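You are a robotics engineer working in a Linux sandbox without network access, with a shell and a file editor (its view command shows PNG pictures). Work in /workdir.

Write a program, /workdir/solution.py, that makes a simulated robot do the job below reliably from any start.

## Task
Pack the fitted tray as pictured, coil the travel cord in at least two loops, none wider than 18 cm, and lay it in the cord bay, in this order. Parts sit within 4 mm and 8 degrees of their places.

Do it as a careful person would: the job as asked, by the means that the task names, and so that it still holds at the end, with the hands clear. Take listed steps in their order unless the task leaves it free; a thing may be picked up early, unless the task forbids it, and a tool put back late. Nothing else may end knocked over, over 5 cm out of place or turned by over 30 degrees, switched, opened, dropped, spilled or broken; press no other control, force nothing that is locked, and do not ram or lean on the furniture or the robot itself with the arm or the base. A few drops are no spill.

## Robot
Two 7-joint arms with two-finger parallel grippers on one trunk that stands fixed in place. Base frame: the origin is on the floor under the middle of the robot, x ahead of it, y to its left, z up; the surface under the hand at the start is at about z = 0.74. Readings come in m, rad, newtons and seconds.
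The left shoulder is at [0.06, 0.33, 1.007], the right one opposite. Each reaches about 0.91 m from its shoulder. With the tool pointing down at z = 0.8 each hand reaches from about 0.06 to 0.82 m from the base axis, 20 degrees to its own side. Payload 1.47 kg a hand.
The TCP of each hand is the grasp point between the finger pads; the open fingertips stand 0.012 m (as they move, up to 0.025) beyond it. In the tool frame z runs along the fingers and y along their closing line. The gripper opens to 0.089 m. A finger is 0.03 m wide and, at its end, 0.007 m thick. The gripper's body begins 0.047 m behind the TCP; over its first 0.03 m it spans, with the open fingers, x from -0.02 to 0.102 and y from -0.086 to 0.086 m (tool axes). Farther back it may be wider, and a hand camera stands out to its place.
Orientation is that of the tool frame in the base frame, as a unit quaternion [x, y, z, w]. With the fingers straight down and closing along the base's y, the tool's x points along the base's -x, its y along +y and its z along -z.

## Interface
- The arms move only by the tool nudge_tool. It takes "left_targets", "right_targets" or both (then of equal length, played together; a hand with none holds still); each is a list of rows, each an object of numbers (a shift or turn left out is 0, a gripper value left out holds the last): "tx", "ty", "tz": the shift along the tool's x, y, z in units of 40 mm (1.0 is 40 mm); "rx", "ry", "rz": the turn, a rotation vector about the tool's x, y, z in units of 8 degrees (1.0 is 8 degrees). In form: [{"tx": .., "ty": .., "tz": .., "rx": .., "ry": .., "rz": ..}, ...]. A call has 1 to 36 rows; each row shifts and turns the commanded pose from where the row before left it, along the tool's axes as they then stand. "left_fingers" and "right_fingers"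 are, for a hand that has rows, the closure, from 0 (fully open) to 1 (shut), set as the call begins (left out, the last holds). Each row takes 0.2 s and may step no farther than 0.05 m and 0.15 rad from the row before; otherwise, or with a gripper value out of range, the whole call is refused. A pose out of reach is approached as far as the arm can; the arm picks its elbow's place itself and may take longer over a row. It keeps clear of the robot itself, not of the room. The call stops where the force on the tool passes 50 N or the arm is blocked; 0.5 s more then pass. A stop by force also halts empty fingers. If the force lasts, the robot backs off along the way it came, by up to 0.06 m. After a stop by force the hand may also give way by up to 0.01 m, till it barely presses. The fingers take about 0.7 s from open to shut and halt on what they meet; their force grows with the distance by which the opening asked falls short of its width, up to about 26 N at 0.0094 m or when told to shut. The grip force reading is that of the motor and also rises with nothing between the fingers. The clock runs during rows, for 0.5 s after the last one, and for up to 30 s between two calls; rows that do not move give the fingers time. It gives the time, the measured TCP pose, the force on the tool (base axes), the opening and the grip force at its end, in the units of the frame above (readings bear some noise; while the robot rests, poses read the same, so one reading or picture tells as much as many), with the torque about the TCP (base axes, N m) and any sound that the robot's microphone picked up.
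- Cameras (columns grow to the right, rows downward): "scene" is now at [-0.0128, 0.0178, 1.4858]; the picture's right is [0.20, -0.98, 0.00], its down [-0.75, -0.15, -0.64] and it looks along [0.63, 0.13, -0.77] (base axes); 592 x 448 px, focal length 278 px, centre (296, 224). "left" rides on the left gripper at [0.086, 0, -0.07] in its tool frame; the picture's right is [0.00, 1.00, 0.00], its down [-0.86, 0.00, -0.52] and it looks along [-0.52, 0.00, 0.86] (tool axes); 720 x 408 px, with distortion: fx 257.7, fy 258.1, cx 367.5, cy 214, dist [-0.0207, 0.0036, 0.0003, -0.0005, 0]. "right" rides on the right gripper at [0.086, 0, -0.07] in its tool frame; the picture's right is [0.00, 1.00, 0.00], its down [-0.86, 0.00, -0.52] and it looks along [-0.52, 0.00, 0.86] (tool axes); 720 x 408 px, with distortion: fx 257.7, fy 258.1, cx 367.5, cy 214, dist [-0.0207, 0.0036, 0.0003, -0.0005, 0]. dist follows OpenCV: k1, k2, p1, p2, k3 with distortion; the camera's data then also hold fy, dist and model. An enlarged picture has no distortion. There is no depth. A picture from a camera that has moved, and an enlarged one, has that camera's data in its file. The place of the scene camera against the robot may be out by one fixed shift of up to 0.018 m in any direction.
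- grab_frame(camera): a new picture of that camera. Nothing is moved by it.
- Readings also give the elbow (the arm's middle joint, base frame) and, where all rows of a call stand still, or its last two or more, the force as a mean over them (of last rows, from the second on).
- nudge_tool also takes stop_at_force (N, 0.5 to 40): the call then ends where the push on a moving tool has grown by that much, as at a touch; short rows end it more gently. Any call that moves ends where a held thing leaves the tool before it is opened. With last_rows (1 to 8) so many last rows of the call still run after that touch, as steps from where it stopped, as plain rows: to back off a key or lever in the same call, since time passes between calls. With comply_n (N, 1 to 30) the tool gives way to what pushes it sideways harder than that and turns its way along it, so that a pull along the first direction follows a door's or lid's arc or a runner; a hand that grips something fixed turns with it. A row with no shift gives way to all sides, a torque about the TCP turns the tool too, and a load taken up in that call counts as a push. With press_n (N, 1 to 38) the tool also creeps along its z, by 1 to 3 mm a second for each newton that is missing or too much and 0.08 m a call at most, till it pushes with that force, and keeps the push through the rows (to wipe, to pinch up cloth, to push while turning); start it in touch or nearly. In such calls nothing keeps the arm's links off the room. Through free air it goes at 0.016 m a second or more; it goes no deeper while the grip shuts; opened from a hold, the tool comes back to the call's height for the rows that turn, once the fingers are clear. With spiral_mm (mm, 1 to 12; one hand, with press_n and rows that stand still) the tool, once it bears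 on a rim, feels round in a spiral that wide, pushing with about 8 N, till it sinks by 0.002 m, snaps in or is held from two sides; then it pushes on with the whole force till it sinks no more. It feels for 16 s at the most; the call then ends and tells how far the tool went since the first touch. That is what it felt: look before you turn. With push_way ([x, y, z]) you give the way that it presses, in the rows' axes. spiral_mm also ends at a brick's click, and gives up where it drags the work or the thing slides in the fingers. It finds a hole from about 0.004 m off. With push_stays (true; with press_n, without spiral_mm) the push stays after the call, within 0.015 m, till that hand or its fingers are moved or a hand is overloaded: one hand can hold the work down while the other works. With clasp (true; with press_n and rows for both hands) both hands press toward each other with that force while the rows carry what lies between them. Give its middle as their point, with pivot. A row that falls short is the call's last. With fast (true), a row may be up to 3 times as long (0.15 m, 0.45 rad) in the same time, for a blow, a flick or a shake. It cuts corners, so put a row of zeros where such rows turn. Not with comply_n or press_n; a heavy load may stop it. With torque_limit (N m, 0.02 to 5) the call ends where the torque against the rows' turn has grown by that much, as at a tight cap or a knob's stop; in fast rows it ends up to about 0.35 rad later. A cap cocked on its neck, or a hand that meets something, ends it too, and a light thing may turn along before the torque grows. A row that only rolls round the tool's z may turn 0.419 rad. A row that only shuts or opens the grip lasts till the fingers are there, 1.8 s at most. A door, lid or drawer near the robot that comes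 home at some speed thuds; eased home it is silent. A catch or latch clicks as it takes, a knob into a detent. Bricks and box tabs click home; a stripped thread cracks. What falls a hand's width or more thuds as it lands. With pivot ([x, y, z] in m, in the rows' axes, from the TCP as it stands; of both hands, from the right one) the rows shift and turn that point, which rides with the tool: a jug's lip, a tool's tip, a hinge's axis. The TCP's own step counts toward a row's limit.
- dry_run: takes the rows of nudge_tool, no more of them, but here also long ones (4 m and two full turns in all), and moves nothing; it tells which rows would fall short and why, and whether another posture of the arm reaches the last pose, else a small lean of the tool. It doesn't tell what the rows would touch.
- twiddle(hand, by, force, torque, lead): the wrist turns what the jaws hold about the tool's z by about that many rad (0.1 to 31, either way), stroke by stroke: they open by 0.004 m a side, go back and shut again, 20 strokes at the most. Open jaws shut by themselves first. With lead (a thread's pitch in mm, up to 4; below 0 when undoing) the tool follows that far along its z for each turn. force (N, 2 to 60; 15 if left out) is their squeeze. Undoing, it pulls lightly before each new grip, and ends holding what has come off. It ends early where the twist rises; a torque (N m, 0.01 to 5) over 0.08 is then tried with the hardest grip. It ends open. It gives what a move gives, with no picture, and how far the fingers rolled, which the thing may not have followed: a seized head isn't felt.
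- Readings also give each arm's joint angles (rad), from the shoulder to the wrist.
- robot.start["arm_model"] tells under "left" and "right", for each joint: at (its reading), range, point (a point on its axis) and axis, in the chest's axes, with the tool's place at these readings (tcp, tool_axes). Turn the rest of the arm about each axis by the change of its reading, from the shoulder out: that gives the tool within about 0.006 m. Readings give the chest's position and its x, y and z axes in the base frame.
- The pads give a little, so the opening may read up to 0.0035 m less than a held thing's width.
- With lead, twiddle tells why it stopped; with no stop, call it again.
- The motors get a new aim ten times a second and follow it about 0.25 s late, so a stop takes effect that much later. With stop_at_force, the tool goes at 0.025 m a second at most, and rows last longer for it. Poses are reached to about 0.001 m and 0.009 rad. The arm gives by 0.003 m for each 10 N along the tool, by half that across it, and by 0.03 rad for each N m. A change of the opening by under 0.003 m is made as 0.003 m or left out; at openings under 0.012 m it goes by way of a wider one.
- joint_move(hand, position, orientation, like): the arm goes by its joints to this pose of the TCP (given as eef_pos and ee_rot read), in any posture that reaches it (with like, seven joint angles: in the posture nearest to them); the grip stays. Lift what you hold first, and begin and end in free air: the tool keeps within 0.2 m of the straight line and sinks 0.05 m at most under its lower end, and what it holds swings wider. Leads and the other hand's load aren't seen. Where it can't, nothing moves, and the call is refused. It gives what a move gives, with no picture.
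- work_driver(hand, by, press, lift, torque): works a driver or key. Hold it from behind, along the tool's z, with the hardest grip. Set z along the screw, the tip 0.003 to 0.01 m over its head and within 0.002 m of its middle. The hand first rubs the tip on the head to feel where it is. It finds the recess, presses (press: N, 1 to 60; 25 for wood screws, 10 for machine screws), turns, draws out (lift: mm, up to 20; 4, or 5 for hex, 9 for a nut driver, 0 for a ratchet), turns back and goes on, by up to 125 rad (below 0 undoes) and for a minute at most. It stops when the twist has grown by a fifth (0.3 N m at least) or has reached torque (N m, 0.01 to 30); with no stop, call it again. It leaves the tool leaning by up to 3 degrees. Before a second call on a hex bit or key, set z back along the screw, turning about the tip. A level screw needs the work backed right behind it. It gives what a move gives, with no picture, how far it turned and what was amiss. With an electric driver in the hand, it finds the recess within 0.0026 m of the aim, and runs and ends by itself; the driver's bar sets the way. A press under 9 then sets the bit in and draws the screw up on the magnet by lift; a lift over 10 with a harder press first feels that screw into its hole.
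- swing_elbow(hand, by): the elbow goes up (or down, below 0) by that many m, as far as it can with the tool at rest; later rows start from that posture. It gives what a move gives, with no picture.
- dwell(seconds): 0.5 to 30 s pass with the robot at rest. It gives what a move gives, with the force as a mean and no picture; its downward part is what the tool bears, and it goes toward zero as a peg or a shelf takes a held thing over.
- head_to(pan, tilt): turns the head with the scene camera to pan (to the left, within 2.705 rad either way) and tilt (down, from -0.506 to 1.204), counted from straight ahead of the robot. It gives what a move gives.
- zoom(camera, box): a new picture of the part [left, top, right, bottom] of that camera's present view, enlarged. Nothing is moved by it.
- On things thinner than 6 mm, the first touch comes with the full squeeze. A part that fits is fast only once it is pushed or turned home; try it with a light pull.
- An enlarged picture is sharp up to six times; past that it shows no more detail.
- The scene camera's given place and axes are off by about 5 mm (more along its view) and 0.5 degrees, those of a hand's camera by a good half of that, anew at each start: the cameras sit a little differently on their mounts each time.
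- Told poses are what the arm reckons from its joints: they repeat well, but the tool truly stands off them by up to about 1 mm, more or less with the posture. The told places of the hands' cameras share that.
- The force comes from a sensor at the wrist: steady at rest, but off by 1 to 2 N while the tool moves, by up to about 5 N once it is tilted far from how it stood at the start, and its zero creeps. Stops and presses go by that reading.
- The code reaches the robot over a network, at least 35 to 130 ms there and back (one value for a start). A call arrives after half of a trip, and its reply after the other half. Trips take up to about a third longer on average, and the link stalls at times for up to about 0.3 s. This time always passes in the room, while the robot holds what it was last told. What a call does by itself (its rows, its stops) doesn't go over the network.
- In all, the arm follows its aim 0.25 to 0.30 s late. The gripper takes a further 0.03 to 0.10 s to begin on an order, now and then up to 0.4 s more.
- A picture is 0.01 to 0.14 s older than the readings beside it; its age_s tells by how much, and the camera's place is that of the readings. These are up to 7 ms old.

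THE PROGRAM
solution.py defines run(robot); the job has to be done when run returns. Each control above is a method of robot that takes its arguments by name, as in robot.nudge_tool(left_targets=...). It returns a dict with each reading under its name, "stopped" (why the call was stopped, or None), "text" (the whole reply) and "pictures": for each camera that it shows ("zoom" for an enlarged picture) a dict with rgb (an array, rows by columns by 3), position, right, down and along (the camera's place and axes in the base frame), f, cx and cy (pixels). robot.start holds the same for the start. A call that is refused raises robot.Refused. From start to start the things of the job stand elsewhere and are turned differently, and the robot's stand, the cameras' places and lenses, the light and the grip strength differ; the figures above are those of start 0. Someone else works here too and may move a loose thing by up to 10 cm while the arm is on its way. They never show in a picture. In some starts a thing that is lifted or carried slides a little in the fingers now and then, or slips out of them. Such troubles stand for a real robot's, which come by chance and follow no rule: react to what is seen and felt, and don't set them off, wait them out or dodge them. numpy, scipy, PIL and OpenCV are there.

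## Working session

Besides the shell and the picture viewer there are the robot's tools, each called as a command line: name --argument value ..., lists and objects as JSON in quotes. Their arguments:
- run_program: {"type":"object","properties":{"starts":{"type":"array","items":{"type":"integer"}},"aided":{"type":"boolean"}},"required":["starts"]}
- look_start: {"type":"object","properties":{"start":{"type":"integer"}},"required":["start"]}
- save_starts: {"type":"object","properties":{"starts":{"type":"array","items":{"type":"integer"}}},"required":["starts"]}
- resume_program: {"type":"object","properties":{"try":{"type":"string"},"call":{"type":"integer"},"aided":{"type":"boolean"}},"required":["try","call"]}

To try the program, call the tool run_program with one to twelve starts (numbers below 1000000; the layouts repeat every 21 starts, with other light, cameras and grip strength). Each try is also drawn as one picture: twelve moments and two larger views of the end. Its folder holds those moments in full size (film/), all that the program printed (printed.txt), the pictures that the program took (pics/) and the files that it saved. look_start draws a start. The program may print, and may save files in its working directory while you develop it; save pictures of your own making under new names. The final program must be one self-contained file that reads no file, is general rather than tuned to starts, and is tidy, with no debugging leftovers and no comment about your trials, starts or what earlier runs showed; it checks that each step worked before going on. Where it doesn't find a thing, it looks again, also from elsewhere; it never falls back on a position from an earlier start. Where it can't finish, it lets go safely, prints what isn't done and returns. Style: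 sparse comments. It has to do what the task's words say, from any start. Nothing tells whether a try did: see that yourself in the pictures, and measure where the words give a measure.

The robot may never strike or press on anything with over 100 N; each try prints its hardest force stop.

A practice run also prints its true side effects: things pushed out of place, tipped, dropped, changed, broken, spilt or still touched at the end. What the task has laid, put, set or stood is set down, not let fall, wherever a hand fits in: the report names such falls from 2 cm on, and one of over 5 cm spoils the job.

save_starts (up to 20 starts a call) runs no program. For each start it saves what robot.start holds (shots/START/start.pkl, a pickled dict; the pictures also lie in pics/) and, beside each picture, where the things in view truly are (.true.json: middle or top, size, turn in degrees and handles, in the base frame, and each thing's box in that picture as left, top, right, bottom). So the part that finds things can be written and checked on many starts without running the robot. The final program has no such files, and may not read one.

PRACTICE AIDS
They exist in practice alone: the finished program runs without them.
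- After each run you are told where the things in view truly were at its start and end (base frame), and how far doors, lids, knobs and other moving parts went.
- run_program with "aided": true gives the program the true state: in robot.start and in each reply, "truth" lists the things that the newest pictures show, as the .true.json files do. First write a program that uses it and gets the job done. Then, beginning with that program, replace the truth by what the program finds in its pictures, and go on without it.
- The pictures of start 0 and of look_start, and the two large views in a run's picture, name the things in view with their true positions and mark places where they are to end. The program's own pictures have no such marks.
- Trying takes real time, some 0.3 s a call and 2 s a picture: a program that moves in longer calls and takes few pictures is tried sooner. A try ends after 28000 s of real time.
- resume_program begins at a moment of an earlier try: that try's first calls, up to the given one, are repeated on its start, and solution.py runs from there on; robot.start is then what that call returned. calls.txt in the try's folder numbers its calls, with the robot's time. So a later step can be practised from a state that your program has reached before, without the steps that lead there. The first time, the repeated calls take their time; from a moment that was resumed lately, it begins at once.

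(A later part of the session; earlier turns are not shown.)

```bash
cd /workdir && cat dev/src/00_head.py dev/src/10_arm.py dev/src/20_view.py dev/src/60_trace.py
```

```text
"""Pack the fitted tray as its leaflet shows, then coil the travel cord into the cord bay."""
import collections
import itertools

import cv2
import numpy as np
from scipy.ndimage import gaussian_filter1d, maximum_filter1d
from scipy.optimize import least_squares
from scipy.spatial import cKDTree
from scipy.spatial.transform import Rotation as Rot

TABLE = 0.74
FLOOR = TABLE + 0.005
RIM = TABLE + 0.0288
UP = np.array([0.0, 0.0, 1.0])
FULL_GAP = 0.0889


class Trouble(Exception):
    """A step did not work out and may be tried again."""


def vec(*values):
    return np.array(values, float)


def unit(v):
    return v / (np.linalg.norm(v, axis=-1, keepdims=True) + 1e-12)


def turn(rotvec):
    return Rot.from_rotvec(rotvec).as_matrix()


def yawed(angle):
    return turn(np.multiply.outer(angle, UP))


def rotvec(R):
    return Rot.from_matrix(R).as_rotvec()


def heading(v):
    return np.arctan2(v[..., 1], v[..., 0])


def wrap(angle, period=2 * np.pi):
    return (angle + period / 2) % period - period / 2


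def resample(line, step):
    """Evenly spaced points along a line of points."""
    length = np.r_[0, np.linalg.norm(np.diff(line[:, :3], axis=0), axis=1).cumsum()]
    s = np.linspace(0, length[-1], int(length[-1] / step) + 2)
    return np.array([np.interp(s, length, column) for column in line.T]).T


def aim(yaw=0.0, pitch=0.0, roll=0.0):
    """Fingers down, tipped toward the heading yaw by pitch; at roll 0 the camera leads."""
    return Rot.from_euler("ZYZ", [yaw, -pitch, roll]).as_matrix() @ np.diag([1.0, -1.0, -1.0])


# ---------------------------------------------------------------- arms

def tip_depth(gap):
    """How far the fingertips stand beyond the TCP at this opening."""
    return np.sqrt(0.055 ** 2 - (gap / 2 - 0.009) ** 2) - 0.03004


class Chain:
    """Kinematics of one arm, for many postures at once."""

    def __init__(self, start, side):
        model = start["arm_model"][side]
        origin, axes = np.array(start["chest position"]), np.array(start["chest axes"])
        self.at = np.array(model["at"])
        self.low, self.high = np.array(model["range"]).T
        self.points = origin + np.array(model["point"]) @ axes
        self.axes = unit(np.array(model["axis"]) @ axes)
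        self.tcp = origin + np.array(model["tcp"]) @ axes
        self.tool = turn(rotvec((np.array(model["tool_axes"]) @ axes).T))
        self.cross = np.array([np.cross(np.eye(3), a) for a in self.axes])
        self.shoulder = self.points[0]

    def forward(self, q):
        q = np.atleast_2d(q)
        R, t = np.tile(np.eye(3), (len(q), 1, 1)), np.zeros((len(q), 3))
        points, axes = np.zeros((2, len(q), 7, 3))
        for i, K in enumerate(self.cross):
            points[:, i], axes[:, i] = R @ self.points[i] + t, R @ self.axes[i]
            d = (q[:, i] - self.at[i])[:, None, None]
            R = R @ (np.eye(3) + np.sin(d) * K + (1 - np.cos(d)) * (K @ K))
            t = points[:, i] - R @ self.points[i]
        return R @ self.tcp + t, R @ self.tool, points, axes

    def near_enough(self, p, R):
        """A quick test that leaves out poses far beyond the arm's reach."""
        return np.linalg.norm(p - 0.247 * R[:, :, 2] - self.shoulder, axis=1) < 0.73

    def inverse(self, p, R, q=None, steps=40, swivel=0.0):
        """Joint angles with the elbow high, and how far they miss the pose."""
        p, R = np.atleast_2d(p), np.reshape(R, (-1, 3, 3))
        if q is None:
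            q = np.tile([0, 0.3, 0, 1.5, 0, 1.3, 0], (len(p), 1))
            q[:, 0] = np.sign(self.axes[0, 2]) * heading(p - self.shoulder)
            _, Q, _, axes = self.forward(q)
            Q = turn(np.cross(Q[:, :, 2], R[:, :, 2])) @ Q
            sine = (np.cross(Q[:, :, 0], R[:, :, 0]) * R[:, :, 2]).sum(1) * (axes[:, 6, 2] * -1).round()
            q[:, 6] = np.arctan2(sine, (Q[:, :, 0] * R[:, :, 0]).sum(1))
        q = np.array(np.broadcast_to(q, (len(p), 7)))
        for i in range(steps):
            t, Q, points, axes = self.forward(q)
            miss = np.c_[p - t, 0.3 * rotvec(R @ Q.transpose(0, 2, 1))]
            Jt = np.concatenate([np.cross(axes, t[:, None] - points), 0.3 * axes], 2)
            J = Jt.transpose(0, 2, 1)
            wish = np.zeros_like(q)
            wish[:, 2] = 0.3 * (swivel - q[:, 2]) * (i < steps - 8)
            rest = miss[..., None] - J @ wish[..., None]
            step = wish + (Jt @ np.linalg.solve(J @ Jt + 4e-4 * np.eye(6), rest))[..., 0]
            step *= np.minimum(1, 0.4 / (np.abs(step).max(1, keepdims=True) + 1e-9))
            q = np.clip(q + step, self.low + 0.05, self.high - 0.05)
        return q, np.linalg.norm(miss, axis=1)


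class Link:
    """The robot together with its newest readings."""

    def __init__(self, robot):
        self.robot, self.reading = robot, dict(robot.start)

    def call(self, control, **arguments):
        try:
            reply = getattr(self.robot, control)(**arguments)
        except self.robot.Refused as refusal:
            raise Trouble(f"{control} was refused: {refusal}") from None
        self.reading.update(reply)
        return reply


class Hand:
    def __init__(self, link, side):
        self.link, self.side = link, side
        self.chain = Chain(link.reading, side)
        self.mount, self.tint = np.zeros(6), None

    def read(self, name):
        return np.array(self.link.reading[f"{self.side}_{name}"], float)

    @property
    def p(self):
        return self.read("eef_pos")

    @property
    def R(self):
        return Rot.from_quat(self.read("ee_rot")).as_matrix()

    @property
    def gap(self):
        return float(self.read("finger_gap"))

    def rows(self, poses, step=0.035):
        p, R, rows = self.p, self.R, []
        for q, Q in poses:
            spin = rotvec(R.T @ Q)
            n = max(1, int(np.ceil(max(np.linalg.norm(q - p) / step, np.linalg.norm(spin) / 0.135))))
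            for i in range(n):
                values = np.r_[(q - p) @ R @ turn(spin * i / n) / 0.04, np.degrees(spin) / 8] / n
                rows.append(dict(zip(("tx", "ty", "tz", "rx", "ry", "rz"), values.tolist())))
            p, R = q, Q
        return rows

    def follow(self, poses, step=0.035, **options):
        """Move through the poses; gives the reason if the move was stopped."""
        rows = self.rows(poses, step)
        for i in range(0, len(rows), 36):
            reply = self.link.call("nudge_tool", **{f"{self.side}_targets": rows[i:i + 36]}, **options)
            if reply["stopped"]:
                return reply["stopped"]
        return None

    def move(self, p, R=None, step=0.035, **options):
        return self.follow([(np.array(p, float), self.R if R is None else R)], step, **options)

    def jump(self, p, R, like=None):
        """Go to a pose in free air by the joints."""
        if like is None:
            q, miss = self.chain.inverse(p, R)
            if miss[0] > 0.002:
                raise Trouble("a pose is out of reach")
            like = q[0]
        reply = self.link.call("joint_move", hand=self.side, position=np.array(p, float).tolist(),
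                               orientation=Rot.from_matrix(R).as_quat().tolist(), like=like.tolist())
        if reply["stopped"]:
            raise Trouble(f"the {self.side} arm was stopped: {reply['stopped']}")

    def fingers(self, gap):
        closure = float(np.clip(1 - gap / FULL_GAP, 0, 1))
        self.link.call("nudge_tool", **{f"{self.side}_targets": [{}], f"{self.side}_fingers": closure})
        return self.gap

    def look(self, point=None, size=0.1):
        """An undistorted picture: the whole view, or enlarged round a point."""
        box = [0, 0, 720, 408]
        if point is not None:
            c = ((point - self.p) @ self.R - CAMERA_AT) @ CAMERA_AXES
            half = np.clip(129 * size / c[2], 34, 204) * vec(720 / 408, 1)
            middle = np.clip(vec(367, 214) + 258 * c[:2] / c[2], half, vec(720, 408) - half)
            box = np.r_[middle - half, middle + half].round().astype(int).tolist()
        picture = self.link.call("zoom", camera=self.side, box=box)["pictures"]["zoom"]
        return View(picture, self.p, self.gap, self.mount, self.tint)


# ---------------------------------------------------------------- pictures

CAMERA_AT = vec(0.086, 0, -0.07)
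CAMERA_AXES = turn(rotvec(np.array([[0, 1, 0], [-0.8565, 0, -0.5161], [-0.5161, 0, 0.8565]]).T))


def box_points(x, y, z):
    return np.array(list(itertools.product(x, y, z)), float)


def gripper_pieces(gap):
    """Convex pieces that cover the gripper, in tool axes."""
    tip, half = tip_depth(gap), gap / 2
    pieces = [box_points((-0.02, 0.03), (-0.06, 0.06), (-0.065, -0.047))]
    for sign in (-1, 1):
        pad = box_points((-0.016, 0.016), (half - 0.001, half + 0.008), (tip - 0.045, tip + 0.001))
        back = box_points((-0.016, 0.016), (half, half + 0.017), (tip - 0.045, tip - 0.02))
        lever = box_points((-0.016, 0.018), (0.005, half * 0.6 + 0.055), (-0.06, -0.05))
        pieces += [np.r_[pad, back] * [1, sign, 1], np.r_[back[::2], lever] * [1, sign, 1]]
    return pieces


class View:
    """A picture of a hand camera with its place; mount is that hand's correction."""

    def __init__(self, picture, tcp, gap, mount, tint=None):
        self.rgb = cv2.GaussianBlur(np.asarray(picture["rgb"], np.float32), (0, 0), 0.7)
        self.f, self.centre = picture["f"], vec(picture["cx"], picture["cy"]) - 0.5
        self.told = turn(rotvec(np.array([picture["right"], picture["down"], picture["along"]]).T))
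        self.tcp, self.gap, self.tool = tcp, gap, self.told @ CAMERA_AXES.T
        self.tint, self.paints = tint, None
        self.place(mount)

    def place(self, mount):
        self.p = self.tcp + self.tool @ CAMERA_AT + self.told @ mount[:3]
        self.axes = self.told @ turn(mount[3:])

    def project(self, X):
        c = (X - self.p) @ self.axes
        return self.centre + self.f * c[..., :2] / np.maximum(c[..., 2:], 1e-3)

    def scale(self, X):
        """Pixels per metre at this point."""
        return self.f / np.linalg.norm(X - self.p)

    def on_plane(self, uv, z):
        ray = np.concatenate([(uv - self.centre) / self.f, np.ones_like(uv[..., :1])], -1) @ self.axes.T
        return self.p + ray * (z - self.p[2]) / np.minimum(ray[..., 2:], -1e-3)

    def cover(self, pieces):
        mask = np.zeros(self.rgb.shape[:2], np.uint8)
        for piece in pieces:
            hull = cv2.convexHull(np.clip(self.project(piece), -2e4, 2e4).astype(np.float32))
            cv2.fillConvexPoly(mask, (hull * 8).round().astype(np.int32), 1, shift=3)
        return mask > 0

    def gripper(self):
        return self.cover([self.tcp + piece @ self.tool.T for piece in gripper_pieces(self.gap)])


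def sample(image, uv, outside=np.nan):
    """Interpolated values of an image at any array of pixel places."""
    flat = np.asarray(uv, np.float32).reshape(-1, 2)
    grid = np.r_[flat, np.zeros((-len(flat) % 1024, 2), np.float32)].reshape(-1, 1024, 2)
    values = cv2.remap(image, grid, None, cv2.INTER_LINEAR, borderMode=cv2.BORDER_CONSTANT,
                       borderValue=(outside,) * 4)
    return values.reshape(-1, *image.shape[2:])[:len(flat)].reshape(*uv.shape[:-1], *image.shape[2:])


def disc(radius):
    return cv2.getStructuringElement(cv2.MORPH_ELLIPSE, (2 * int(round(radius)) + 1,) * 2)


def viewpoint(eye, target, facing=0.0):
    """The tool pose at which its camera looks from eye at target, the picture's top toward facing."""
    along = unit(target - eye)
    right = unit(np.cross(along, yawed(facing)[:, 0] + 0.3 * UP))
    R = np.array([right, np.cross(along, right), along]).T @ CAMERA_AXES.T
    return eye - R @ CAMERA_AT, R


# ---------------------------------------------------------------- tracing the cord

CORD_LENGTH = 1.10
CORD_STEP = 0.01


def cord_evidence(view):
    """Per pixel: 1 on thin black lines, about a half where it cannot be told, else 0."""
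    grey = view.rgb.mean(2)
    width = view.f * 0.005 / max(view.p[2] - FLOOR, 0.1)
    ground = cv2.morphologyEx(grey, cv2.MORPH_CLOSE, disc(2.2 * width))
    level = np.median(grey)
    black = np.clip((0.72 - grey / level) / 0.36, 0, 1)
    thin = np.clip((0.85 - grey / (ground + 1)) / 0.45, 0, 1)
    evidence = black * np.maximum(thin, 0.45)
    evidence[view.gripper()] = 0.45
    return cv2.GaussianBlur(evidence.astype(np.float32), (0, 0), 0.25 * width)


def trace_cord(views, root, way, tray, length=CORD_LENGTH, beam=250):
    """The cord's middle line from its root on, by a beam search over all views; with its support."""
    maps = [cord_evidence(view) for view in views]
    widths = [view.f * 0.0035 / (view.p[2] - FLOOR) for view in views]
    bends = np.array(list(itertools.product(np.arange(-4, 5) * 0.09, np.arange(-2, 3) * 0.11)))
    shifts = np.array(list(itertools.product(*[np.arange(-3, 4) * 0.002] * 3)))
    paths = (root + shifts)[:, None]
    angles = np.tile([heading(way), np.arcsin(way[2])], (len(paths), 1))
    last, cost, support = np.zeros((len(paths), 2)), 2e4 * (shifts ** 2).sum(1), np.zeros((len(paths), 0))
    for _ in range(int(round(length / CORD_STEP))):
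        a = angles[:, None] + bends
        step = CORD_STEP * np.stack([np.cos(a[..., 0]) * np.cos(a[..., 1]),
                                     np.sin(a[..., 0]) * np.cos(a[..., 1]), np.sin(a[..., 1])], -1)
        ends = paths[:, -1, None] + step
        seen = np.array([sample(m, v.project(np.stack([ends, ends - step / 2])), 0.45).mean(0)
                         for m, v in zip(maps, views)])
        lowest = np.where((np.abs(ends - tray)[..., :2] < [0.125, 0.188]).all(-1), FLOOR, TABLE)
        height = ends[..., 2] - lowest - 0.0025
        prior = (cost[:, None] + 2.0 * (bends ** 2).sum(1) + 2.0 * ((bends - last[:, None]) ** 2).sum(-1)
                 + 0.5 * np.abs(height) + 150 * np.maximum(-0.002 - height, 0))
        picks = np.argsort((prior + 2 * (1 - seen.mean(0))).ravel())[:8 * beam]
        cells = np.c_[ends.reshape(-1, 3)[picks] / [0.002, 0.002, 0.003], a.reshape(-1, 2)[picks] / 0.15]
        picks = picks[np.sort(np.unique(cells.round() @ 1009.0 ** np.arange(5), return_index=True)[1])]
        i, j = np.unravel_index(picks[:3 * beam], prior.shape)
        seen = seen[:, i, j]
        if paths.shape[1] > 12:
            for k, view in enumerate(views):  # pixels that the path already explains count less
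                old, new = view.project(paths[:, :-10]), view.project(ends[i, j])[:, None]
                n = np.arange(len(i))
                near = np.clip(((old[i] - new) ** 2).sum(-1).argmin(1), 1, old.shape[1] - 2)
                along, off = unit(old[i, near + 1] - old[i, near - 1]), new[:, 0] - old[i, near]
                off -= along * np.clip((off * along).sum(1), -2 * widths[k], 2 * widths[k])[:, None]
                seen[k, n] *= np.clip(np.linalg.norm(off, axis=1) / widths[k], 0.5, 1)
        total = prior[i, j] + 2 * (1 - seen.mean(0))
        keep = np.argsort(total)[:beam]
        i, j, cost = i[keep], j[keep], total[keep]
        paths, angles, last = np.concatenate([paths[i], ends[i, j, None]], 1), a[i, j], bends[j]
        support = np.c_[support[i], seen.mean(0)[keep]]
    return paths[0], support[0]
```

```bash
cd /workdir && cat dev/src/30_fit.py dev/src/35_tray.py dev/src/40_parts.py dev/src/45_find.py
```

```text
# ---------------------------------------------------------------- fitting models to edges

def find_edges(image, uv, normals, reach, falling=False):
    """Distance along each normal to the nearest clear edge (bright to dark if falling), else NaN."""
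    steps = np.arange(-reach - 1, reach + 1.1, 0.5)
    profile = sample(image, uv[:, None] + steps[:, None] * normals[:, None])
    slope = profile[:, :-2] - profile[:, 2:]
    slope = slope if falling else np.linalg.norm(slope, axis=2) / 1.7
    hidden, slope = np.isnan(slope).any(1), np.nan_to_num(slope)
    peaks = np.where((slope[:, 1:-1] >= slope[:, :-2]) & (slope[:, 1:-1] >= slope[:, 2:]), slope[:, 1:-1], 0)
    i = (np.sqrt(peaks.clip(0)) * np.exp(-0.5 * (steps[2:-2] / reach) ** 2)).argmax(1)
    a, b, c = (slope[np.arange(len(uv)), i + k] for k in range(3))
    offset = steps[i + 2] + 0.25 * np.clip((a - c) / (a - 2 * b + c - 1e-9), -1, 1)
    return np.where((peaks[np.arange(len(uv)), i] > 2) & ~hidden, offset, np.nan)


def settle(guess, spread, gather, reaches):
    """Robust fit; gather(x, reach) finds edges and gives their distances as a function of x.

    Gives the parameters and the share of the visible edge points that agree with them."""
    guess, spread = np.array(guess, float), np.array(spread, float)
    x, error = guess, np.zeros(0)
    for reach in reaches:
        distances = gather(x, reach)
        error = distances(x)
        J = np.array([distances(x + 1e-5 * e) - error for e in np.eye(len(x))]).T / 1e-5
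        found, step = ~np.isnan(error), np.zeros(len(x))
        J, r = J[found], error[found]
        for scale in np.geomspace(reach, max(0.5, reach / 6), 6):
            w = 0.3 / (1 + ((r + J @ step) / scale) ** 2) / max(1, reach / 3) ** 2
            step = -np.linalg.solve((J.T * w) @ J + np.diag(spread ** -2), J.T @ (w * r) + (x - guess) / spread ** 2)
        x = x + step
        error[found] += J @ step
    return x, (np.abs(error) < 1.2).sum() / max(len(error), 30)


def masked(view, pieces=()):
    """The picture with the gripper and these pieces blanked out."""
    image = view.rgb.copy()
    image[view.gripper() | view.cover(pieces)] = np.nan
    return image


# ---------------------------------------------------------------- the tray

TRAY_HALF = vec(0.125, 0.188)
RING_TOP = TABLE + 0.0175
RINGS = {"nozzle": (0.090, 0.150, 0.0282), "spray": (0.090, 0.028, 0.0167), "diffuser": (0.010, 0.048, 0.0427)}
RING_WALL = 0.0024


def tray_edges(eye, inner):
    """Points on the tray's level edges, and their bright-to-dark directions, in its own frame."""
    edges = []

    def line(a, b, z, way):
        points = np.linspace([*a, z], [*b, z], int(np.linalg.norm(np.subtract(a, b)) / 0.006))
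        edges.append(np.c_[points, np.tile([*way, 0], (len(points), 1))])

    for way in vec([1, 0], [-1, 0], [0, 1], [0, -1]):
        side = way[::-1] * (TRAY_HALF - 0.015)
        z = RIM if inner or eye[:2] @ way < np.abs(way) @ TRAY_HALF else TABLE
        line(way * TRAY_HALF - side, way * TRAY_HALF + side, z, way)
        if inner:
            middle, side = vec(0.090, 0.085) + way * [0.0211, 0.0242], way[::-1] * 0.017
            line(middle - side, middle + side, RING_TOP, way)
    if inner:
        for sign in (-1, 1):
            line((0.0452 + sign * 0.0018, -0.17), (0.0452 + sign * 0.0018, -0.02), RIM, (sign, 0))
            line((-0.045, -0.0102 + sign * 0.0018), (0.035, -0.0102 + sign * 0.0018), RIM, (0, sign))
        for x, y, radius in RINGS.values():
            ways = yawed(np.arange(0, 2 * np.pi, 0.005 / radius))[:, :, 0]
            edges.append(np.c_[vec(x, y, RING_TOP) + radius * ways, -ways])
            edges.append(np.c_[vec(x, y, RING_TOP) + (radius + RING_WALL) * ways, ways])
    return np.split(np.concatenate(edges), 2, axis=1)


def from_tray(tray, points):
    return points @ yawed(tray[2]).T + [tray[0], tray[1], 0]


def to_tray(tray, points):
    return (points - [tray[0], tray[1], 0]) @ yawed(tray[2])


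def warmth(image):
    return np.log((image[..., 0] + 4) / (image[..., 2] + 4))


def spot_tray(view):
    """Rough pose (x, y, yaw) of the warm rectangle on the cool table, or None."""
    step = 0.004
    image = warmth(masked(view))
    middle = view.on_plane(view.centre, TABLE) * [1, 1, 0]
    grid = np.mgrid[-100:101, -125:126, 0:1][..., 0].transpose(1, 2, 0) * step + UP * (TABLE + 0.015)
    a, b = np.round(2 * TRAY_HALF / step / 2).astype(int)
    best = (0.08, None)
    for yaw in np.radians(np.arange(-20, 21, 4)):
        points = middle + grid @ yawed(yaw).T
        flat = sample(image, view.project(points))
        known = np.isfinite(flat).astype(np.float32)

        def mean(top, bottom, left, right):
            kernel = np.zeros((2 * a + 13, 2 * b + 13), np.float32)
            kernel[top:bottom, left:right] = 1
            total, count = (cv2.filter2D(m, -1, kernel, borderType=cv2.BORDER_CONSTANT)
                            for m in (np.nan_to_num(flat), known))
            return np.where(count > 0.25 * kernel.sum(), total / (count + 1), np.nan)

        steps = [mean(6, 12, 6, -6) - mean(0, 6, 6, -6), mean(6, -6, 6, 12) - mean(6, -6, 0, 6),
                 mean(6, -6, -12, -6) - mean(6, -6, -6, None)]
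        score = np.nan_to_num(np.prod(np.clip(steps, 0, None), 0) ** (1 / 3))
        i = np.unravel_index(score.argmax(), score.shape)
        if score[i] > best[0]:
            best = (score[i], vec(*points[i][:2], yaw))
    return best[1]


def fit_tray(views, tray, hidden=(), hands=None, reaches=(9, 5, 3, 2, 1.5)):
    """The tray's pose from its edges; with hands (one for each view) their camera mounts are fitted too."""
    images = [masked(view, hidden) for view in views]
    owners = list(dict.fromkeys(hands or []))

    def mount(x):
        for view, hand in zip(views, hands or []):
            view.place(x[3 + 6 * owners.index(hand):][:6])

    def gather(x, reach):
        mount(x)
        marks = []
        for view, image in zip(views, images):
            image = image[..., 0].copy() if reach < 4 else 100 * warmth(image)
            points, ways = tray_edges(to_tray(x, view.p), reach < 4)
            uv, out, on = (view.project(from_tray(x, points + 1e-4 * d)) for d in (0, ways, np.cross(ways, UP)))
            normals = unit(on - uv)[:, ::-1] * [1, -1]
            normals *= np.sign((normals * (out - uv)).sum(1))[:, None]
            seen = np.isfinite(sample(image, uv))
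            uv, normals = uv[seen], normals[seen]
            offsets = find_edges(image, uv, normals, reach * max(1, view.scale(from_tray(x, UP * RIM)) / 800), True)
            marks.append((points[seen], uv + offsets[:, None] * normals, normals))

        def distances(y):
            mount(y)
            return np.concatenate([((view.project(from_tray(y, points)) - uv) * normals).sum(1)
                                   for view, (points, uv, normals) in zip(views, marks)])
        return distances

    x, share = settle(np.concatenate([tray] + [hand.mount for hand in owners]),
                      [0.02, 0.02, 0.05] + [0.004, 0.004, 0.005, 0.006, 0.006, 0.006] * len(owners), gather, reaches)
    mount(x)
    for i, hand in enumerate(owners):
        hand.mount = x[3 + 6 * i:][:6]
    return x[:3], share


# ---------------------------------------------------------------- the parts

def loft(levels, a, b=None, power=2.0, corners=40):
    """Convex pieces between rounded sections along z, from millimetres."""
    angle = np.arange(corners) * 2 * np.pi / corners
    circle = np.c_[np.cos(angle), np.sin(angle)]
    sections = [np.c_[np.sign(circle) * np.abs(circle) ** (2 / e) * [x, y], np.full(corners, z)] / 1000
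                for z, x, y, e in np.broadcast(levels, a, a if b is None else b, power)]
    return [np.r_[low, high] for low, high in zip(sections, sections[1:])]


def laid(pieces, way, at=(0, 0, 0)):
    """The same pieces with their z along a level direction."""
    axes = np.array([np.cross(UP, way), UP, way])
    return [piece @ axes + at for piece in pieces]


HANDLE_WAY = yawed(np.radians(-101.3))[:, 0]
SHAPES = {
    "diffuser": loft([0, 13, 18, 28.5, 36.5, 56], [40, 40, 37, 29.2, 25.5, 25.5]),
    "nozzle": loft([0, 15.5, 27.7, 35.6, 44.4, 54], [25.5, 25.5, 27.2, 27.6, 28, 28],
                   [25.5, 25.5, 20, 15.5, 10.4, 7.5], [2, 2, 2.3, 2.55, 2.7, 3]),
    "adapter": loft([0, 38.5], 19, 16, 12) + loft([38.5, 40], [19, 17.8], [16, 14.8], 12),
    "spray": loft([0, 49.3], 14) + loft([49.3, 58], 10.3) + loft([58, 69.7], 5.6),
    "cap": loft([0, 22.6, 24], [14, 14, 12.55]),
    "brush": laid(loft([-75, -71, 7], [5, 8, 8]) + loft([7, 73], 15.7), vec(1, 0, 0), 0.0155 * UP),
    "dryer": laid(loft([0, 3, 10, 20, 32, 60, 80, 100, 120, 140, 162],
                       [8.5, 16.8, 24, 29.9, 34.5, 36.6, 33.6, 28.9, 25.1, 21.9, 20.7]), vec(1, 0, 0))
    + laid(loft([25, 52, 100, 119, 120, 136], [16.8, 17.8, 16.4, 13.1, 6.5, 5], [14, 14.8, 13.9, 12.7, 7.9, 4], 2.8),
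           HANDLE_WAY, (0.054, 0, 0)),
    "plug": laid(loft([-34, -15.3, -13, 10.6, 13.3, 17.9], [5.4, 6.9, 9.6, 13.4, 16.9, 16.3],
                      [5.2, 7, 7.8, 9, 9, 9]), vec(1, 0, 0)),
}


def frame(p, R):
    T = np.eye(4)
    T[:3, :3], T[:3, 3] = R, p
    return T


def moved(T, points):
    return points @ T[:3, :3].T + T[:3, 3]


def placed(name, T):
    return [moved(T, piece) for piece in SHAPES[name]]


def outline(view, pieces, step):
    """Points that make up the silhouette of the pieces, and its outward normals in the picture."""
    hulls = []
    for piece in pieces:
        uv = view.project(piece)
        ring = cv2.convexHull(uv.astype(np.float32), returnPoints=False)[:, 0]
        ring = np.r_[ring, ring[0]]
        sides = np.diff(uv[ring], axis=0)
        normals = unit(sides)[:, ::-1] * [1, -1]
        hulls.append((piece[ring], np.r_[0, np.linalg.norm(sides, axis=1).cumsum()], normals,
                      (uv[ring[1:]] * normals).sum(1)))
    points, ways = [], []
    for corners, length, normals, _ in hulls:
        s = np.arange(step / 2, length[-1], max(step, length[-1] / 400))
        points.append(np.array([np.interp(s, length, c) for c in corners.T]).T)
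        ways.append(normals[np.searchsorted(length, s) - 1])
    points, ways = np.concatenate(points), np.concatenate(ways)
    beyond = view.project(points) + 0.6 * ways
    free = np.all([(beyond @ normals.T - level).max(1) > 0 for _, _, normals, level in hulls], 0)
    return points[free], ways[free]


def fit_shape(name, T, views, spread, reaches, about=None, hidden=(), above=0):
    """The pose near T at which the shape's silhouette meets the edges, and the share that does.

    spread: how far it may shift (m) and turn (rad) along the axes of the frame about; reaches in mm."""
    about = frame(T[:3, 3], np.eye(3)) if about is None else about
    free = np.flatnonzero(spread)
    images = [masked(view, hidden) for view in views]
    inside = np.linalg.solve(about, T)

    def pose(x):
        change = np.zeros(6)
        change[free] = x
        return about @ frame(change[:3], turn(change[3:])) @ inside

    def gather(x, reach):
        marks, now = [], pose(x)
        for view, image in zip(views, images):
            scale = view.scale(now[:3, 3]) / 1000
            points, normals = outline(view, placed(name, now), max(2.5, 2 * scale))
            seen = np.isfinite(sample(image, view.project(points))[:, 0]) & (points[:, 2] > above)
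            if seen.sum() > 5:
                uv, normals = view.project(points[seen]), normals[seen]
                offsets = find_edges(image, uv, normals, max(1.5, reach * scale))
                marks.append((view, moved(np.linalg.inv(now), points[seen]), uv + offsets[:, None] * normals,
                              normals / max(scale, 0.7)))
        return lambda y: np.concatenate([np.zeros(0)] + [
            ((view.project(moved(pose(y), points)) - uv) * normals).sum(1) for view, points, uv, normals in marks])

    x, share = settle(np.zeros(len(free)), np.array(spread)[free], gather, reaches)
    return pose(x), share


# ---------------------------------------------------------------- finding the parts

# Logarithmic brightness, red/green and blue/green against the table, then the spread of each.
PAINTS = {
    "table": (-0.15, 0.0, 0.0, 0.3, 0.02, 0.02),
    "tray": (-0.15, 0.17, -0.22, 0.4, 0.03, 0.04),
    "grey": (-0.7, 0.06, -0.02, 0.3, 0.025, 0.02),
    "white": (0.0, 0.1, -0.07, 0.35, 0.028, 0.025),
    "black": (-1.7, 0.06, -0.04, 0.45, 0.08, 0.07),
    "pink": (-0.3, 0.5, 0.08, 0.45, 0.17, 0.07),
    "wood": (-0.7, 0.31, -0.32, 0.45, 0.07, 0.11),
    "blue": (-0.7, -0.26, 0.36, 0.4, 0.11, 0.12),
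}
# The tray throws warm light on what stands in it.
WARMED = {"grey": vec(0, 0.075, -0.08), "white": vec(0, 0.04, -0.045), "black": vec(0, 0.11, -0.11)}
COATS = {
    "diffuser": ["black grey"] * 3 + ["black"] * 2,
    "nozzle": ["grey"] * 4 + ["grey black"],
    "adapter": ["white grey", "white"],
    "spray": ["pink white", "white", "white"],
    "cap": ["pink"] * 2,
    "brush": ["wood", "wood", "wood black"],
    "dryer": ["blue black"] * 3 + ["blue"] * 5 + ["blue black"] * 7,
    "plug": ["black"] * 5,
}
POSTURES = {"dryer": frame(0.042 * UP, turn([0.24, 0.14, 0])), "plug": frame(0.009 * UP, np.eye(3))}
# The turn after which a part looks the same again; round parts have none.
PERIODS = {"nozzle": np.pi, "adapter": np.pi, "brush": 2 * np.pi, "dryer": 2 * np.pi, "plug": 2 * np.pi}


def tones(image):
    r, g, b = np.moveaxis(np.log(image + 6), -1, 0)
    return np.stack([(r + g + b) / 3, r - g, b - g], -1)


def table_tint(views, tray):
    """The colour of the table in one camera's pictures, taken round the front of the tray."""
    spots = from_tray(tray, box_points(np.arange(-0.3, 0.1, 0.01), np.arange(-0.35, 0.35, 0.01), [TABLE]))
    spots = spots[(np.abs(to_tray(tray, spots)[:, :2]) > TRAY_HALF + 0.04).any(1)]
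    return np.nanmedian(np.concatenate([tones(sample(masked(view), view.project(spots))) for view in views]), 0)


def paints(view):
    """How likely each pixel shows each paint; NaN on the gripper."""
    if view.paints is None:
        tone = tones(view.rgb) - view.tint.astype(np.float32)
        free = ~view.gripper()
        ground = [tone[..., 0][free & (np.abs(tone[..., 1:] - PAINTS[name][1:3]).max(2) < 0.04)] - brighter
                  for name, brighter in (("table", 0), ("tray", 0.12))]
        tone[..., 0] -= np.percentile(np.concatenate(ground + [np.zeros(200)]), 70)

        def fit(name, shift=0):
            middle, spread = np.float32(PAINTS[name]).reshape(2, 3)
            return (1 + (((tone - middle - np.float32(shift)) / spread) ** 2).sum(2) / 8) ** -5.5 / spread.prod()

        fits = {name: fit(name) for name in PAINTS}
        for name, shift in WARMED.items():
            fits[name] = 0.55 * fits[name] + 0.25 * fit(name, shift / 2) + 0.2 * fit(name, shift)
        total = np.where(free, sum(fits.values()) + 3, np.nan)
        view.paints = {name: fits[name] / total for name in fits}
    return view.paints


def coat(view, names):
    return sum(paints(view)[name] for name in names.split())


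def average(values, axis=None, default=0.0):
    """Mean of the known values, drawn toward the default where there are hardly any."""
    return (np.nansum(values, axis) + 0.5 * default) / (np.isfinite(values).sum(axis) + 0.5)


def likeness(name, T, views):
    """How well the colours inside the silhouette suit the part, in the worse half of the views."""
    rates = []
    for view in views:
        best = np.full(view.rgb.shape[:2], -1, np.float32)
        for piece, names in zip(placed(name, T), COATS[name]):
            mask = view.cover([piece.mean(0) + 0.9 * (piece - piece.mean(0))])
            best[mask] = np.maximum(best[mask], coat(view, names)[mask])
        if (best >= 0).sum() > 80:
            rates.append(best[best >= 0].mean())
    return np.mean(sorted(rates)[:len(rates) // 2 + 1]) if rates else 0.0


def guesses(name, views, spots, postures, count=4):
    """Likely poses of a part that lies in one of the postures at one of the spots, by colour alone."""
    inner, outer, images = [], [], []
    for piece, names in zip(SHAPES[name], COATS[name]):
        way = piece[2::10] - piece.mean(0)
        inner.append(piece.mean(0) + 0.7 * way)
        outer.append(piece[2::10] + 0.008 * unit(way))
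        images.append([coat(view, names) for view in views])

    def rate(points, pictures):
        return average(np.array([sample(image, view.project(points)) for view, image in zip(views, pictures)]), 0, 0.3)

    core = len(inner) // 2
    rated = []
    for posture in postures:
        turned = frame(moved(posture, inner[core].mean(0)) * [-1, -1, 0], np.eye(3)) @ posture
        rough = rate(spots[:, None] + moved(turned, inner[core][::3]), images[core]).mean(1)
        near = spots[np.argsort(-rough)[:min(2500, (rough > 0.35).sum() + 1)], None]
        score = np.mean([rate(near + moved(turned, a), pictures).mean(1) ** 2
                         - 0.6 * rate(near + moved(turned, b), pictures).mean(1) ** 2
                         for a, b, pictures in zip(inner, outer, images)], 0)
        rated += [(score[i], near[i, 0], turned) for i in np.argsort(-score)[:150]]
    picks = []
    for _, spot, turned in sorted(rated, key=lambda entry: -entry[0]):
        alike = [np.abs(turned[:2, :2] - other[:2, :2]).max() for at, other in picks if np.abs(spot - at).max() < 0.025]
        if len(picks) < count and len(alike) < 2 and min(alike, default=1) > 0.6:
            picks.append((spot, turned))
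    return [frame(spot, np.eye(3)) @ turned for spot, turned in picks]


def best_fit(name, starts, views, spread, reaches, **options):
    """The best pose reached from several starts, and its score from 0 to 1."""
    fits = [fit_shape(name, T, views, spread, reaches, **options) for T in starts]
    return max([(T, share * likeness(name, T, views)) for T, share in fits], key=lambda fit: fit[1])


def find(name, views, spots):
    """The best pose of a part that rests at one of the spots, and its score."""
    rest = POSTURES.get(name, np.eye(4))
    yaws = np.arange(0, PERIODS.get(name, 0.1), np.pi / 8 if name in ("nozzle", "adapter") else np.pi / 16)
    spread = vec(0.01, 0.01, 0, 0, 0, 0.3 * (name in PERIODS))
    starts = guesses(name, views, spots, [frame(0, yawed(yaw)) @ rest for yaw in yaws], 6 if name in PERIODS else 4)
    T, _ = best_fit(name, starts, views, spread, (7, 5, 3, 2))
    twists = {"nozzle": (0, -0.3, 0.3), "adapter": (0, np.pi / 2)}.get(name, (0,))
    for _ in range(2):
        starts = [frame(T[:3, 3] + shift, yawed(twist) @ T[:3, :3])
                  for twist in twists for shift in box_points((-0.002, 0.002), (-0.002, 0.002), [0])]
        T, score = best_fit(name, starts + [T], views, spread, (4, 2.5, 1.5, 1.5))
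    return T, score
```

```bash
cd /workdir && cat dev/src/50_room.py dev/src/55_move.py dev/src/57_look.py
```

```text
# ---------------------------------------------------------------- what stands in the way

CELL = 0.004
CORNER = vec(-0.3, -0.9)
CELLS = np.mgrid[0:400, 0:420, 0:1][..., 0].transpose(1, 2, 0) * CELL + [*CORNER, TABLE]
TALL = 2.0
TRAY_BLOCKS = [  # x from, x to, y from, y to and height in mm, in the tray's frame
    (-125, 125, -188, 188, 5), (-125, -121, -188, 188, 29), (121, 125, -188, 188, 29), (-125, 125, -188, -184, 29),
    (-125, 125, 184, 188, 29), (43, 47, -188, -8, 29), (-55, 47, -12, -8, 29), (-35, 55, 3, 93, 18),
    (62, 118, 9, 180, 18), (71, 99, -37, -17, 24), (63, 106, -177, -105, 24), (21, 38, 109, 171, 43),
    (-33, -17, 98, 180, 43), (-118, -112, 125, 155, 43), (-98, -53, 30, 54, 43)]


def stamp(heights, pieces):
    """Raise a height map to the tops of these convex pieces."""
    for piece in pieces:
        hull = cv2.convexHull(((piece[:, :2] - CORNER)[:, ::-1] / CELL * 8).round().astype(np.int32))
        layer = cv2.fillConvexPoly(np.zeros_like(heights), hull, float(piece[:, 2].max()), shift=3)
        np.maximum(heights, layer, out=heights)
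    return heights


def hand_points(gap):
    """Points on the fingers, and on the rest of the hand, in tool axes."""
    tip, half, across = tip_depth(gap), gap / 2, np.linspace(-0.014, 0.014, 5)
    fingers = np.r_[box_points(across, (half, half + 0.007), (tip, tip - 0.008, tip - 0.016)),
                    box_points(across, (half, half + 0.007, half + 0.014), np.arange(tip - 0.024, -0.035, -0.008))]
    body = np.concatenate([
        box_points((-0.018, 0, 0.018), np.linspace(0, 0.6 * half + 0.055, 5), (-0.047, -0.07)),
        box_points((0.04, 0.06, 0.08, 0.1), (0.01, 0.028), (-0.047, -0.07, -0.09)),
        (0.042 * yawed(np.linspace(0, np.pi, 7))[:, None, :, 0] - np.outer(np.arange(0.08, 0.2, 0.022), UP)).reshape(-1, 3)])
    return [np.r_[points, points * [1, -1, 1]] for points in (fingers, body)]


class Relief:
    """A height map that tells how far things stay above it."""

    def __init__(self, heights):
        self.maps = {0: heights}

    def at(self, points, radius=0):
        if radius not in self.maps:
            self.maps[radius] = cv2.dilate(self.maps[0], disc(radius / CELL))
        i = np.clip(((points[..., :2] - CORNER) / CELL).round().astype(int), 0, np.array(CELLS.shape[:2]) - 1)
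        return self.maps[radius][i[..., 0], i[..., 1]]

    def above(self, p, R, points, radius):
        points = p[..., None, :] + points @ np.swapaxes(R, -1, -2)
        return (points[..., 2] - self.at(points, radius)).min(-1)

    def hand(self, p, R, gap, radius):
        fingers, body = hand_points(gap)
        return np.minimum(self.above(p, R, fingers, radius), self.above(p, R, body, radius + 0.008) - 0.004)

    def arm(self, joints):
        elbow, wrist = joints[:, 3:4], np.concatenate([joints[:, 5:], (joints[:, 3:4] + joints[:, 5:6]) / 2], 1)
        return np.min([(points[..., 2] - self.at(points, r)).min(1) - r for points, r in ((elbow, 0.09), (wrist, 0.06))], 0)


class Room:
    """The tray, the parts, and a height map of everything else."""

    def __init__(self):
        self.tray, self.parts = None, {}
        self.seen = np.full(CELLS.shape[:2], TABLE, np.float32)
        self.walls = np.zeros(CELLS.shape[:2], bool)

    def carve(self, views, where):
        """Keep standing only what hides the bare table in all of these views."""
        bare = [cv2.GaussianBlur(coat(view, "table"), (0, 0), 0.7) for view in views]
        cells = np.argwhere(where & (CELLS[..., 0] > self.tray[0] - 0.36) & ~self.walls & ~self.on_tray(CELLS, 0.006))
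        for z in np.r_[np.arange(TABLE, 0.83, 0.005), np.arange(0.83, 1.0, 0.015), TALL]:
            points = CELLS[tuple(cells.T)] + (min(z, 1.0) - TABLE) * UP
            values = np.array([sample(image, view.project(points)) for view, image in zip(views, bare)])
            free = (values > 0.7).any(0)
            known = free | (np.isfinite(values).sum(0) >= 2) | (z > TABLE)
            self.seen[tuple(cells[known].T)] = z
            cells = cells[known & ~free]
            if not len(cells):
                break

    def on_tray(self, points, margin=0.0):
        return (np.abs(to_tray(self.tray, points)[..., :2]) < TRAY_HALF + margin).all(-1)

    def find_walls(self):
        x, y, _ = np.moveaxis(CELLS - [*self.tray[:2], 0], -1, 0)
        tall = self.seen == TALL
        left = (tall[np.abs(x[:, 0] - 0.1) < 0.15].mean(0) > 0.85) & (y[0] > 0.3)
        back = (tall[:, np.abs(y[0] + 0.35) < 0.12].mean(1) > 0.85) & (x[:, 0] > 0.2)
        self.walls = (left.cumsum() > 0) | (back.cumsum() > 0)[:, None]

    def forget(self, name):
        """Take a known part out of the height map; its own shape stands for it."""
        if name in self.parts:
            footprint = stamp(np.zeros_like(self.seen), placed(name, self.parts[name]))
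            self.seen[cv2.dilate(footprint, disc(8 if name == "dryer" else 3)) > 0] = TABLE

    def relief(self, without=None):
        heights = self.seen.copy()
        if self.tray is None:
            return Relief(heights)
        tall, run = heights == TALL, np.zeros_like(heights)
        for i in range(1, len(run)):
            run[i] = (run[i - 1] + CELL) * (heights[i] > TABLE + 0.05)
        behind = np.abs(CELLS[..., 1] - self.tray[1]) < 0.25
        leaning = TABLE + np.maximum(0.015 + 1.2 * run, 0.1 * ~behind)  # leaflets lean back
        heights[tall] = leaning[tall]
        heights[self.walls] = TALL
        stamp(heights, [from_tray(self.tray, box_points(b[:2], b[2:4], b[4:]) / 1000) + TABLE * UP for b in TRAY_BLOCKS])
        for name, T in self.parts.items():
            if name != without:
                stamp(heights, placed(name, T))
        return Relief(heights)


# ---------------------------------------------------------------- moving about

SAFE = 0.04


def outward(hand, p):
    return unit((p - hand.chain.shoulder) * [1, 1, 0])


class Bench:
    """Both arms in the room."""

    def __init__(self, robot):
        self.link, self.room = Link(robot), Room()
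        self.hands = self.left, self.right = Hand(self.link, "left"), Hand(self.link, "right")

    def aloft(self, hand, relief, p, R, extra, q=None):
        """A pose well clear of everything that is reached from this one in a straight line."""
        gap, up = hand.gap, max(0, SAFE + extra - relief.hand(p, R, hand.gap, 0.024))
        spots = np.array([p + min(up, 0.3) * UP - pull * outward(hand, p) for pull in (0, 0.02, 0.04, 0.07, 0.1, 0.15, 0.2)])
        angles, miss = hand.chain.inverse(spots, np.tile(R, (len(spots), 1, 1)), q, swivel=0 if q is None else q[2])
        for spot, q in zip(spots[miss < 0.001], angles[miss < 0.001]):
            line = relief.hand(np.linspace(p, spot, 12), R, gap, 0.004)
            if line.min() >= min(line[0], 0.01) - 0.001 and relief.hand(spot, R, gap, 0.024) > SAFE - 0.005:
                return spot, q
        return None

    def travel(self, hand, p, R):
        """Take the empty hand to a pose, over everything in between."""
        if np.linalg.norm(hand.p - p) < 0.004 and np.linalg.norm(rotvec(hand.R.T @ R)) < 0.03:
            return
        relief, now = self.room.relief(), hand.read("joint angles")
        for extra in (0, 0.03, 0.07, 0.12, 0.2):
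            start, goal = self.aloft(hand, relief, hand.p, hand.R, extra, now), self.aloft(hand, relief, p, R, extra)
            if start is None or goal is None:
                continue
            tcp, tool, joints, _ = hand.chain.forward(np.linspace(start[1], goal[1], 20))
            if relief.hand(tcp, tool, hand.gap, 0.016).min() > SAFE - 0.015 and relief.arm(joints).min() > 0:
                if np.linalg.norm(start[0] - hand.p) > 0.002:
                    hand.move(start[0])
                hand.jump(goal[0], R, goal[1])
                if np.linalg.norm(goal[0] - p) > 0.002 and hand.move(p, R):
                    raise Trouble(f"the {hand.side} hand was held up on its way")
                return
        raise Trouble(f"there is no clear way for the {hand.side} hand")

    def park(self, hand):
        side = 0.28 if hand is self.left else -0.45
        self.travel(hand, vec(0.33, side, 1.08), aim())

    def go(self, hand, p, R):
        """Travel with the other arm out of the way."""
        self.park(self.left if hand is self.right else self.right)
        try:
            self.travel(hand, p, R)
        except Trouble as why:
            log("via park:", why)  #D
            self.park(hand)
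            self.travel(hand, p, R)

    def glance(self, hand, eye, target, facing, size=None):
        """A picture of the target from about there, or None if the hand cannot get there."""
        relief = self.room.relief()
        tries = [viewpoint(eye - pull * outward(hand, eye), target, np.radians(facing + more))
                 for pull in (0, 0.03, 0.06, 0.1, 0.15, 0.2) for more in (0, 30, -30)]
        p, R = map(np.array, zip(*tries))
        q, miss = hand.chain.inverse(p, R)
        fine = (miss < 0.001) & (relief.hand(p, R, hand.gap, 0.024) > SAFE) & (relief.arm(hand.chain.forward(q)[2]) > 0)
        for i in np.flatnonzero(fine)[:2]:
            try:
                self.go(hand, p[i], R[i])
                return hand.look() if size is None else hand.look(target, size)
            except Trouble as why:
                log("glance:", why)  #D
        return None

    def tour(self, hand, centre, stops, size=None):
        """Pictures from several stops: (eye, target) from the centre, and the heading faced."""
        centre = vec(centre[0], centre[1], TABLE)
        views = [self.glance(hand, centre + eye, centre + [*target, 0], facing, size) for eye, target, facing in stops]
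        views = [view for view in views if view is not None]
        if not views:
            raise Trouble(f"the {hand.side} hand cannot get a view")
        return views


# ---------------------------------------------------------------- surveying the table

ORDER = ["diffuser", "nozzle", "adapter", "spray", "cap", "brush", "dryer"]
LEFT_TRAY = [((-0.06, 0.05, 0.27), (-0.02, 0.02), -100), ((-0.06, -0.06, 0.27), (-0.02, -0.02), 70)]
LEFT_SIDE = [((-0.05, 0.2, 0.3), (0.05, 0.35), 30), ((0.1, 0.25, 0.3), (0.08, 0.35), 20)]
RIGHT_TRAY = [((-0.06, -0.05, 0.27), (-0.02, -0.02), 100), ((-0.1, -0.02, 0.3), (-0.05, -0.02), 0),
              ((-0.08, -0.12, 0.3), (-0.03, -0.1), -70)]
RIGHT_SIDE = [((-0.06, -0.25, 0.35), (-0.02, -0.33), -70), ((-0.18, -0.37, 0.33), (-0.16, -0.37), 0),
              ((0.14, -0.34, 0.33), (0.16, -0.34), 0), ((-0.02, -0.55, 0.35), (0.0, -0.42), 90)]
FRONT = [((-0.22, -0.1, 0.33), (-0.22, -0.05), 80), ((-0.25, 0.06, 0.33), (-0.22, 0.1), 80)]
ROUND = [((-0.08, 0.07, 0.24), (0, 0), -20), ((-0.08, -0.09, 0.24), (0, 0), 25)]
FOUND = 0.44


class Surveyor(Bench):
    """Knows where things are."""

    def survey(self):
        room = self.room
        self.park(self.right)
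        for eye in ((0.55, 0.09, 1.17), (0.52, -0.02, 1.2), (0.45, 0.2, 1.2), (0.6, 0.12, 1.12)):
            first = self.glance(self.left, vec(*eye), vec(eye[0] + 0.03, eye[1], TABLE), 0)
            tray = spot_tray(first) if first else None
            if tray is not None:
                break
        else:
            raise Trouble("the tray is nowhere to be seen")
        tray, _ = fit_tray([first], tray)
        left = [first] + self.tour(self.left, tray, LEFT_TRAY)
        beside = self.tour(self.left, tray, LEFT_SIDE)
        right = self.tour(self.right, tray, RIGHT_TRAY)
        loose = self.tour(self.right, tray, RIGHT_SIDE)
        views = left + beside + right + loose
        hands = [self.left] * len(left + beside) + [self.right] * len(right + loose)
        room.tray, share = fit_tray(views, tray, hands=hands)
        log("tray", room.tray, round(share, 2))  #D
        for hand in self.hands:
            own = [view for view, owner in zip(views, hands) if owner is hand]
            hand.tint = table_tint(own, room.tray)
            for view in own:
                view.tint = hand.tint
        room.carve(views, ~room.walls)
        room.find_walls()
        for name in ORDER:
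            self.search(name, beside if name == "dryer" else loose)
            room.forget(name)

    def spots(self, views):
        """Where something might rest within these views."""
        spots = box_points(np.arange(0.25, 1.05, 0.005), np.arange(-0.7, 0.6, 0.005), [TABLE])
        inside = [np.abs(view.project(spots) / view.rgb.shape[1::-1] - 0.5).max(1) < 0.48 for view in views]
        spots = spots[(np.sum(inside, 0) >= min(2, len(views))) & (Relief(self.room.walls * TALL).at(spots) == 0)]
        spots[self.room.on_tray(spots), 2] = FLOOR
        return spots

    def search(self, name, views):
        """Look for a part anywhere in these views."""
        spots = self.spots(views)
        for other, T in self.room.parts.items():
            if other != name:
                spots = spots[np.linalg.norm(spots[:, :2] - T[:2, 3], axis=1) > 0.02]
        T, score = find(name, views, spots) if len(spots) else (None, 0)
        log("search", name, None if T is None else T[:3, 3], round(score, 2))  #D
        self.room.parts.pop(name, None)
        if score > FOUND:
            self.room.parts[name] = T
        return score > FOUND

    def others(self, name):
        return [piece for other, T in self.room.parts.items() if other != name for piece in placed(other, T)]

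    def confirm(self, name, views):
        """Fit a part anew near where it was last seen."""
        if name not in self.room.parts:
            return False
        T = self.room.parts[name]
        spread = vec(0.004, 0.004, 0, 0, 0, 0.1 * (name in PERIODS))
        above = RING_TOP if np.linalg.norm((T - self.place(name))[:2, 3]) < 0.01 else 0
        starts = [frame(shift, np.eye(3)) @ T for shift in np.r_[[vec(0, 0, 0)], box_points((-0.003, 0.003), (-0.003, 0.003), [0])]]
        fit, score = best_fit(name, starts, views, spread, (4, 2.5, 1.5, 1.5), above=above)
        colour = likeness(name, fit, views)
        log("confirm", name, (fit - T)[:3, 3] * 1000, round(np.degrees(rotvec(fit[:3, :3] @ T[:3, :3].T)[2]), 1), round(colour, 2), round(score / (colour + 1e-9), 2))  #D
        there = colour > 0.2 and score > 0.55 * colour
        if there:
            self.room.parts[name] = fit
        return there

    def place(self, name):
        """The pose in which a part belongs."""
        x, y, z, yaw = PLACES[name]
        T = frame(from_tray(self.room.tray, vec(x, y, TABLE + z)), yawed(self.room.tray[2] + np.radians(yaw)))
        if name == "cap" and "spray" in self.room.parts:
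            T[:2, 3] = self.room.parts["spray"][:2, 3]
        return T

    def refit_tray(self, views, hidden):
        tray, share = fit_tray(views, self.room.tray, hidden, reaches=(3.9, 3, 2, 1.5))
        log("refit tray", (tray - self.room.tray) * 1000, round(share, 2))  #D
        if share > 0.55:
            self.room.tray = tray

    def beside_tray(self, points):
        return to_tray(self.room.tray, points)[..., 1] < -TRAY_HALF[1]

    def review_loose(self):
        """Look again at everything to the right of the tray."""
        room = self.room
        views = self.tour(self.right, room.tray, RIGHT_SIDE)
        room.carve(views, self.beside_tray(CELLS))
        for name in [name for name, T in room.parts.items() if self.beside_tray(T[:3, 3])]:
            if self.confirm(name, views) or self.search(name, views):
                room.forget(name)

    def locate(self, name):
        """The present pose of a part, from new pictures."""
        room = self.room
        if name in room.parts and self.beside_tray(room.parts[name][:3, 3]):
            self.review_loose()
        elif name in room.parts:
            middle = moved(room.parts[name], np.concatenate(SHAPES[name]).mean(0))
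            on_tray = room.on_tray(middle)
            hand = self.left if middle[1] > room.tray[1] else self.right
            views = self.tour(hand, middle, ROUND, 0.25) if on_tray or middle[1] < room.tray[1] + 0.2 else self.tour(hand, room.tray, LEFT_SIDE)
            if on_tray:
                self.refit_tray(views, self.others(None))
            if not self.confirm(name, views):
                self.search(name, views)
        for hand, stops in ((self.right, RIGHT_TRAY), (self.right, RIGHT_SIDE), (self.left, LEFT_SIDE), (self.right, FRONT)):
            if name not in room.parts and self.search(name, self.tour(hand, room.tray, stops)):
                room.forget(name)
        if name not in room.parts:
            raise Trouble(f"the {name} is nowhere to be seen")
        return room.parts[name]
```

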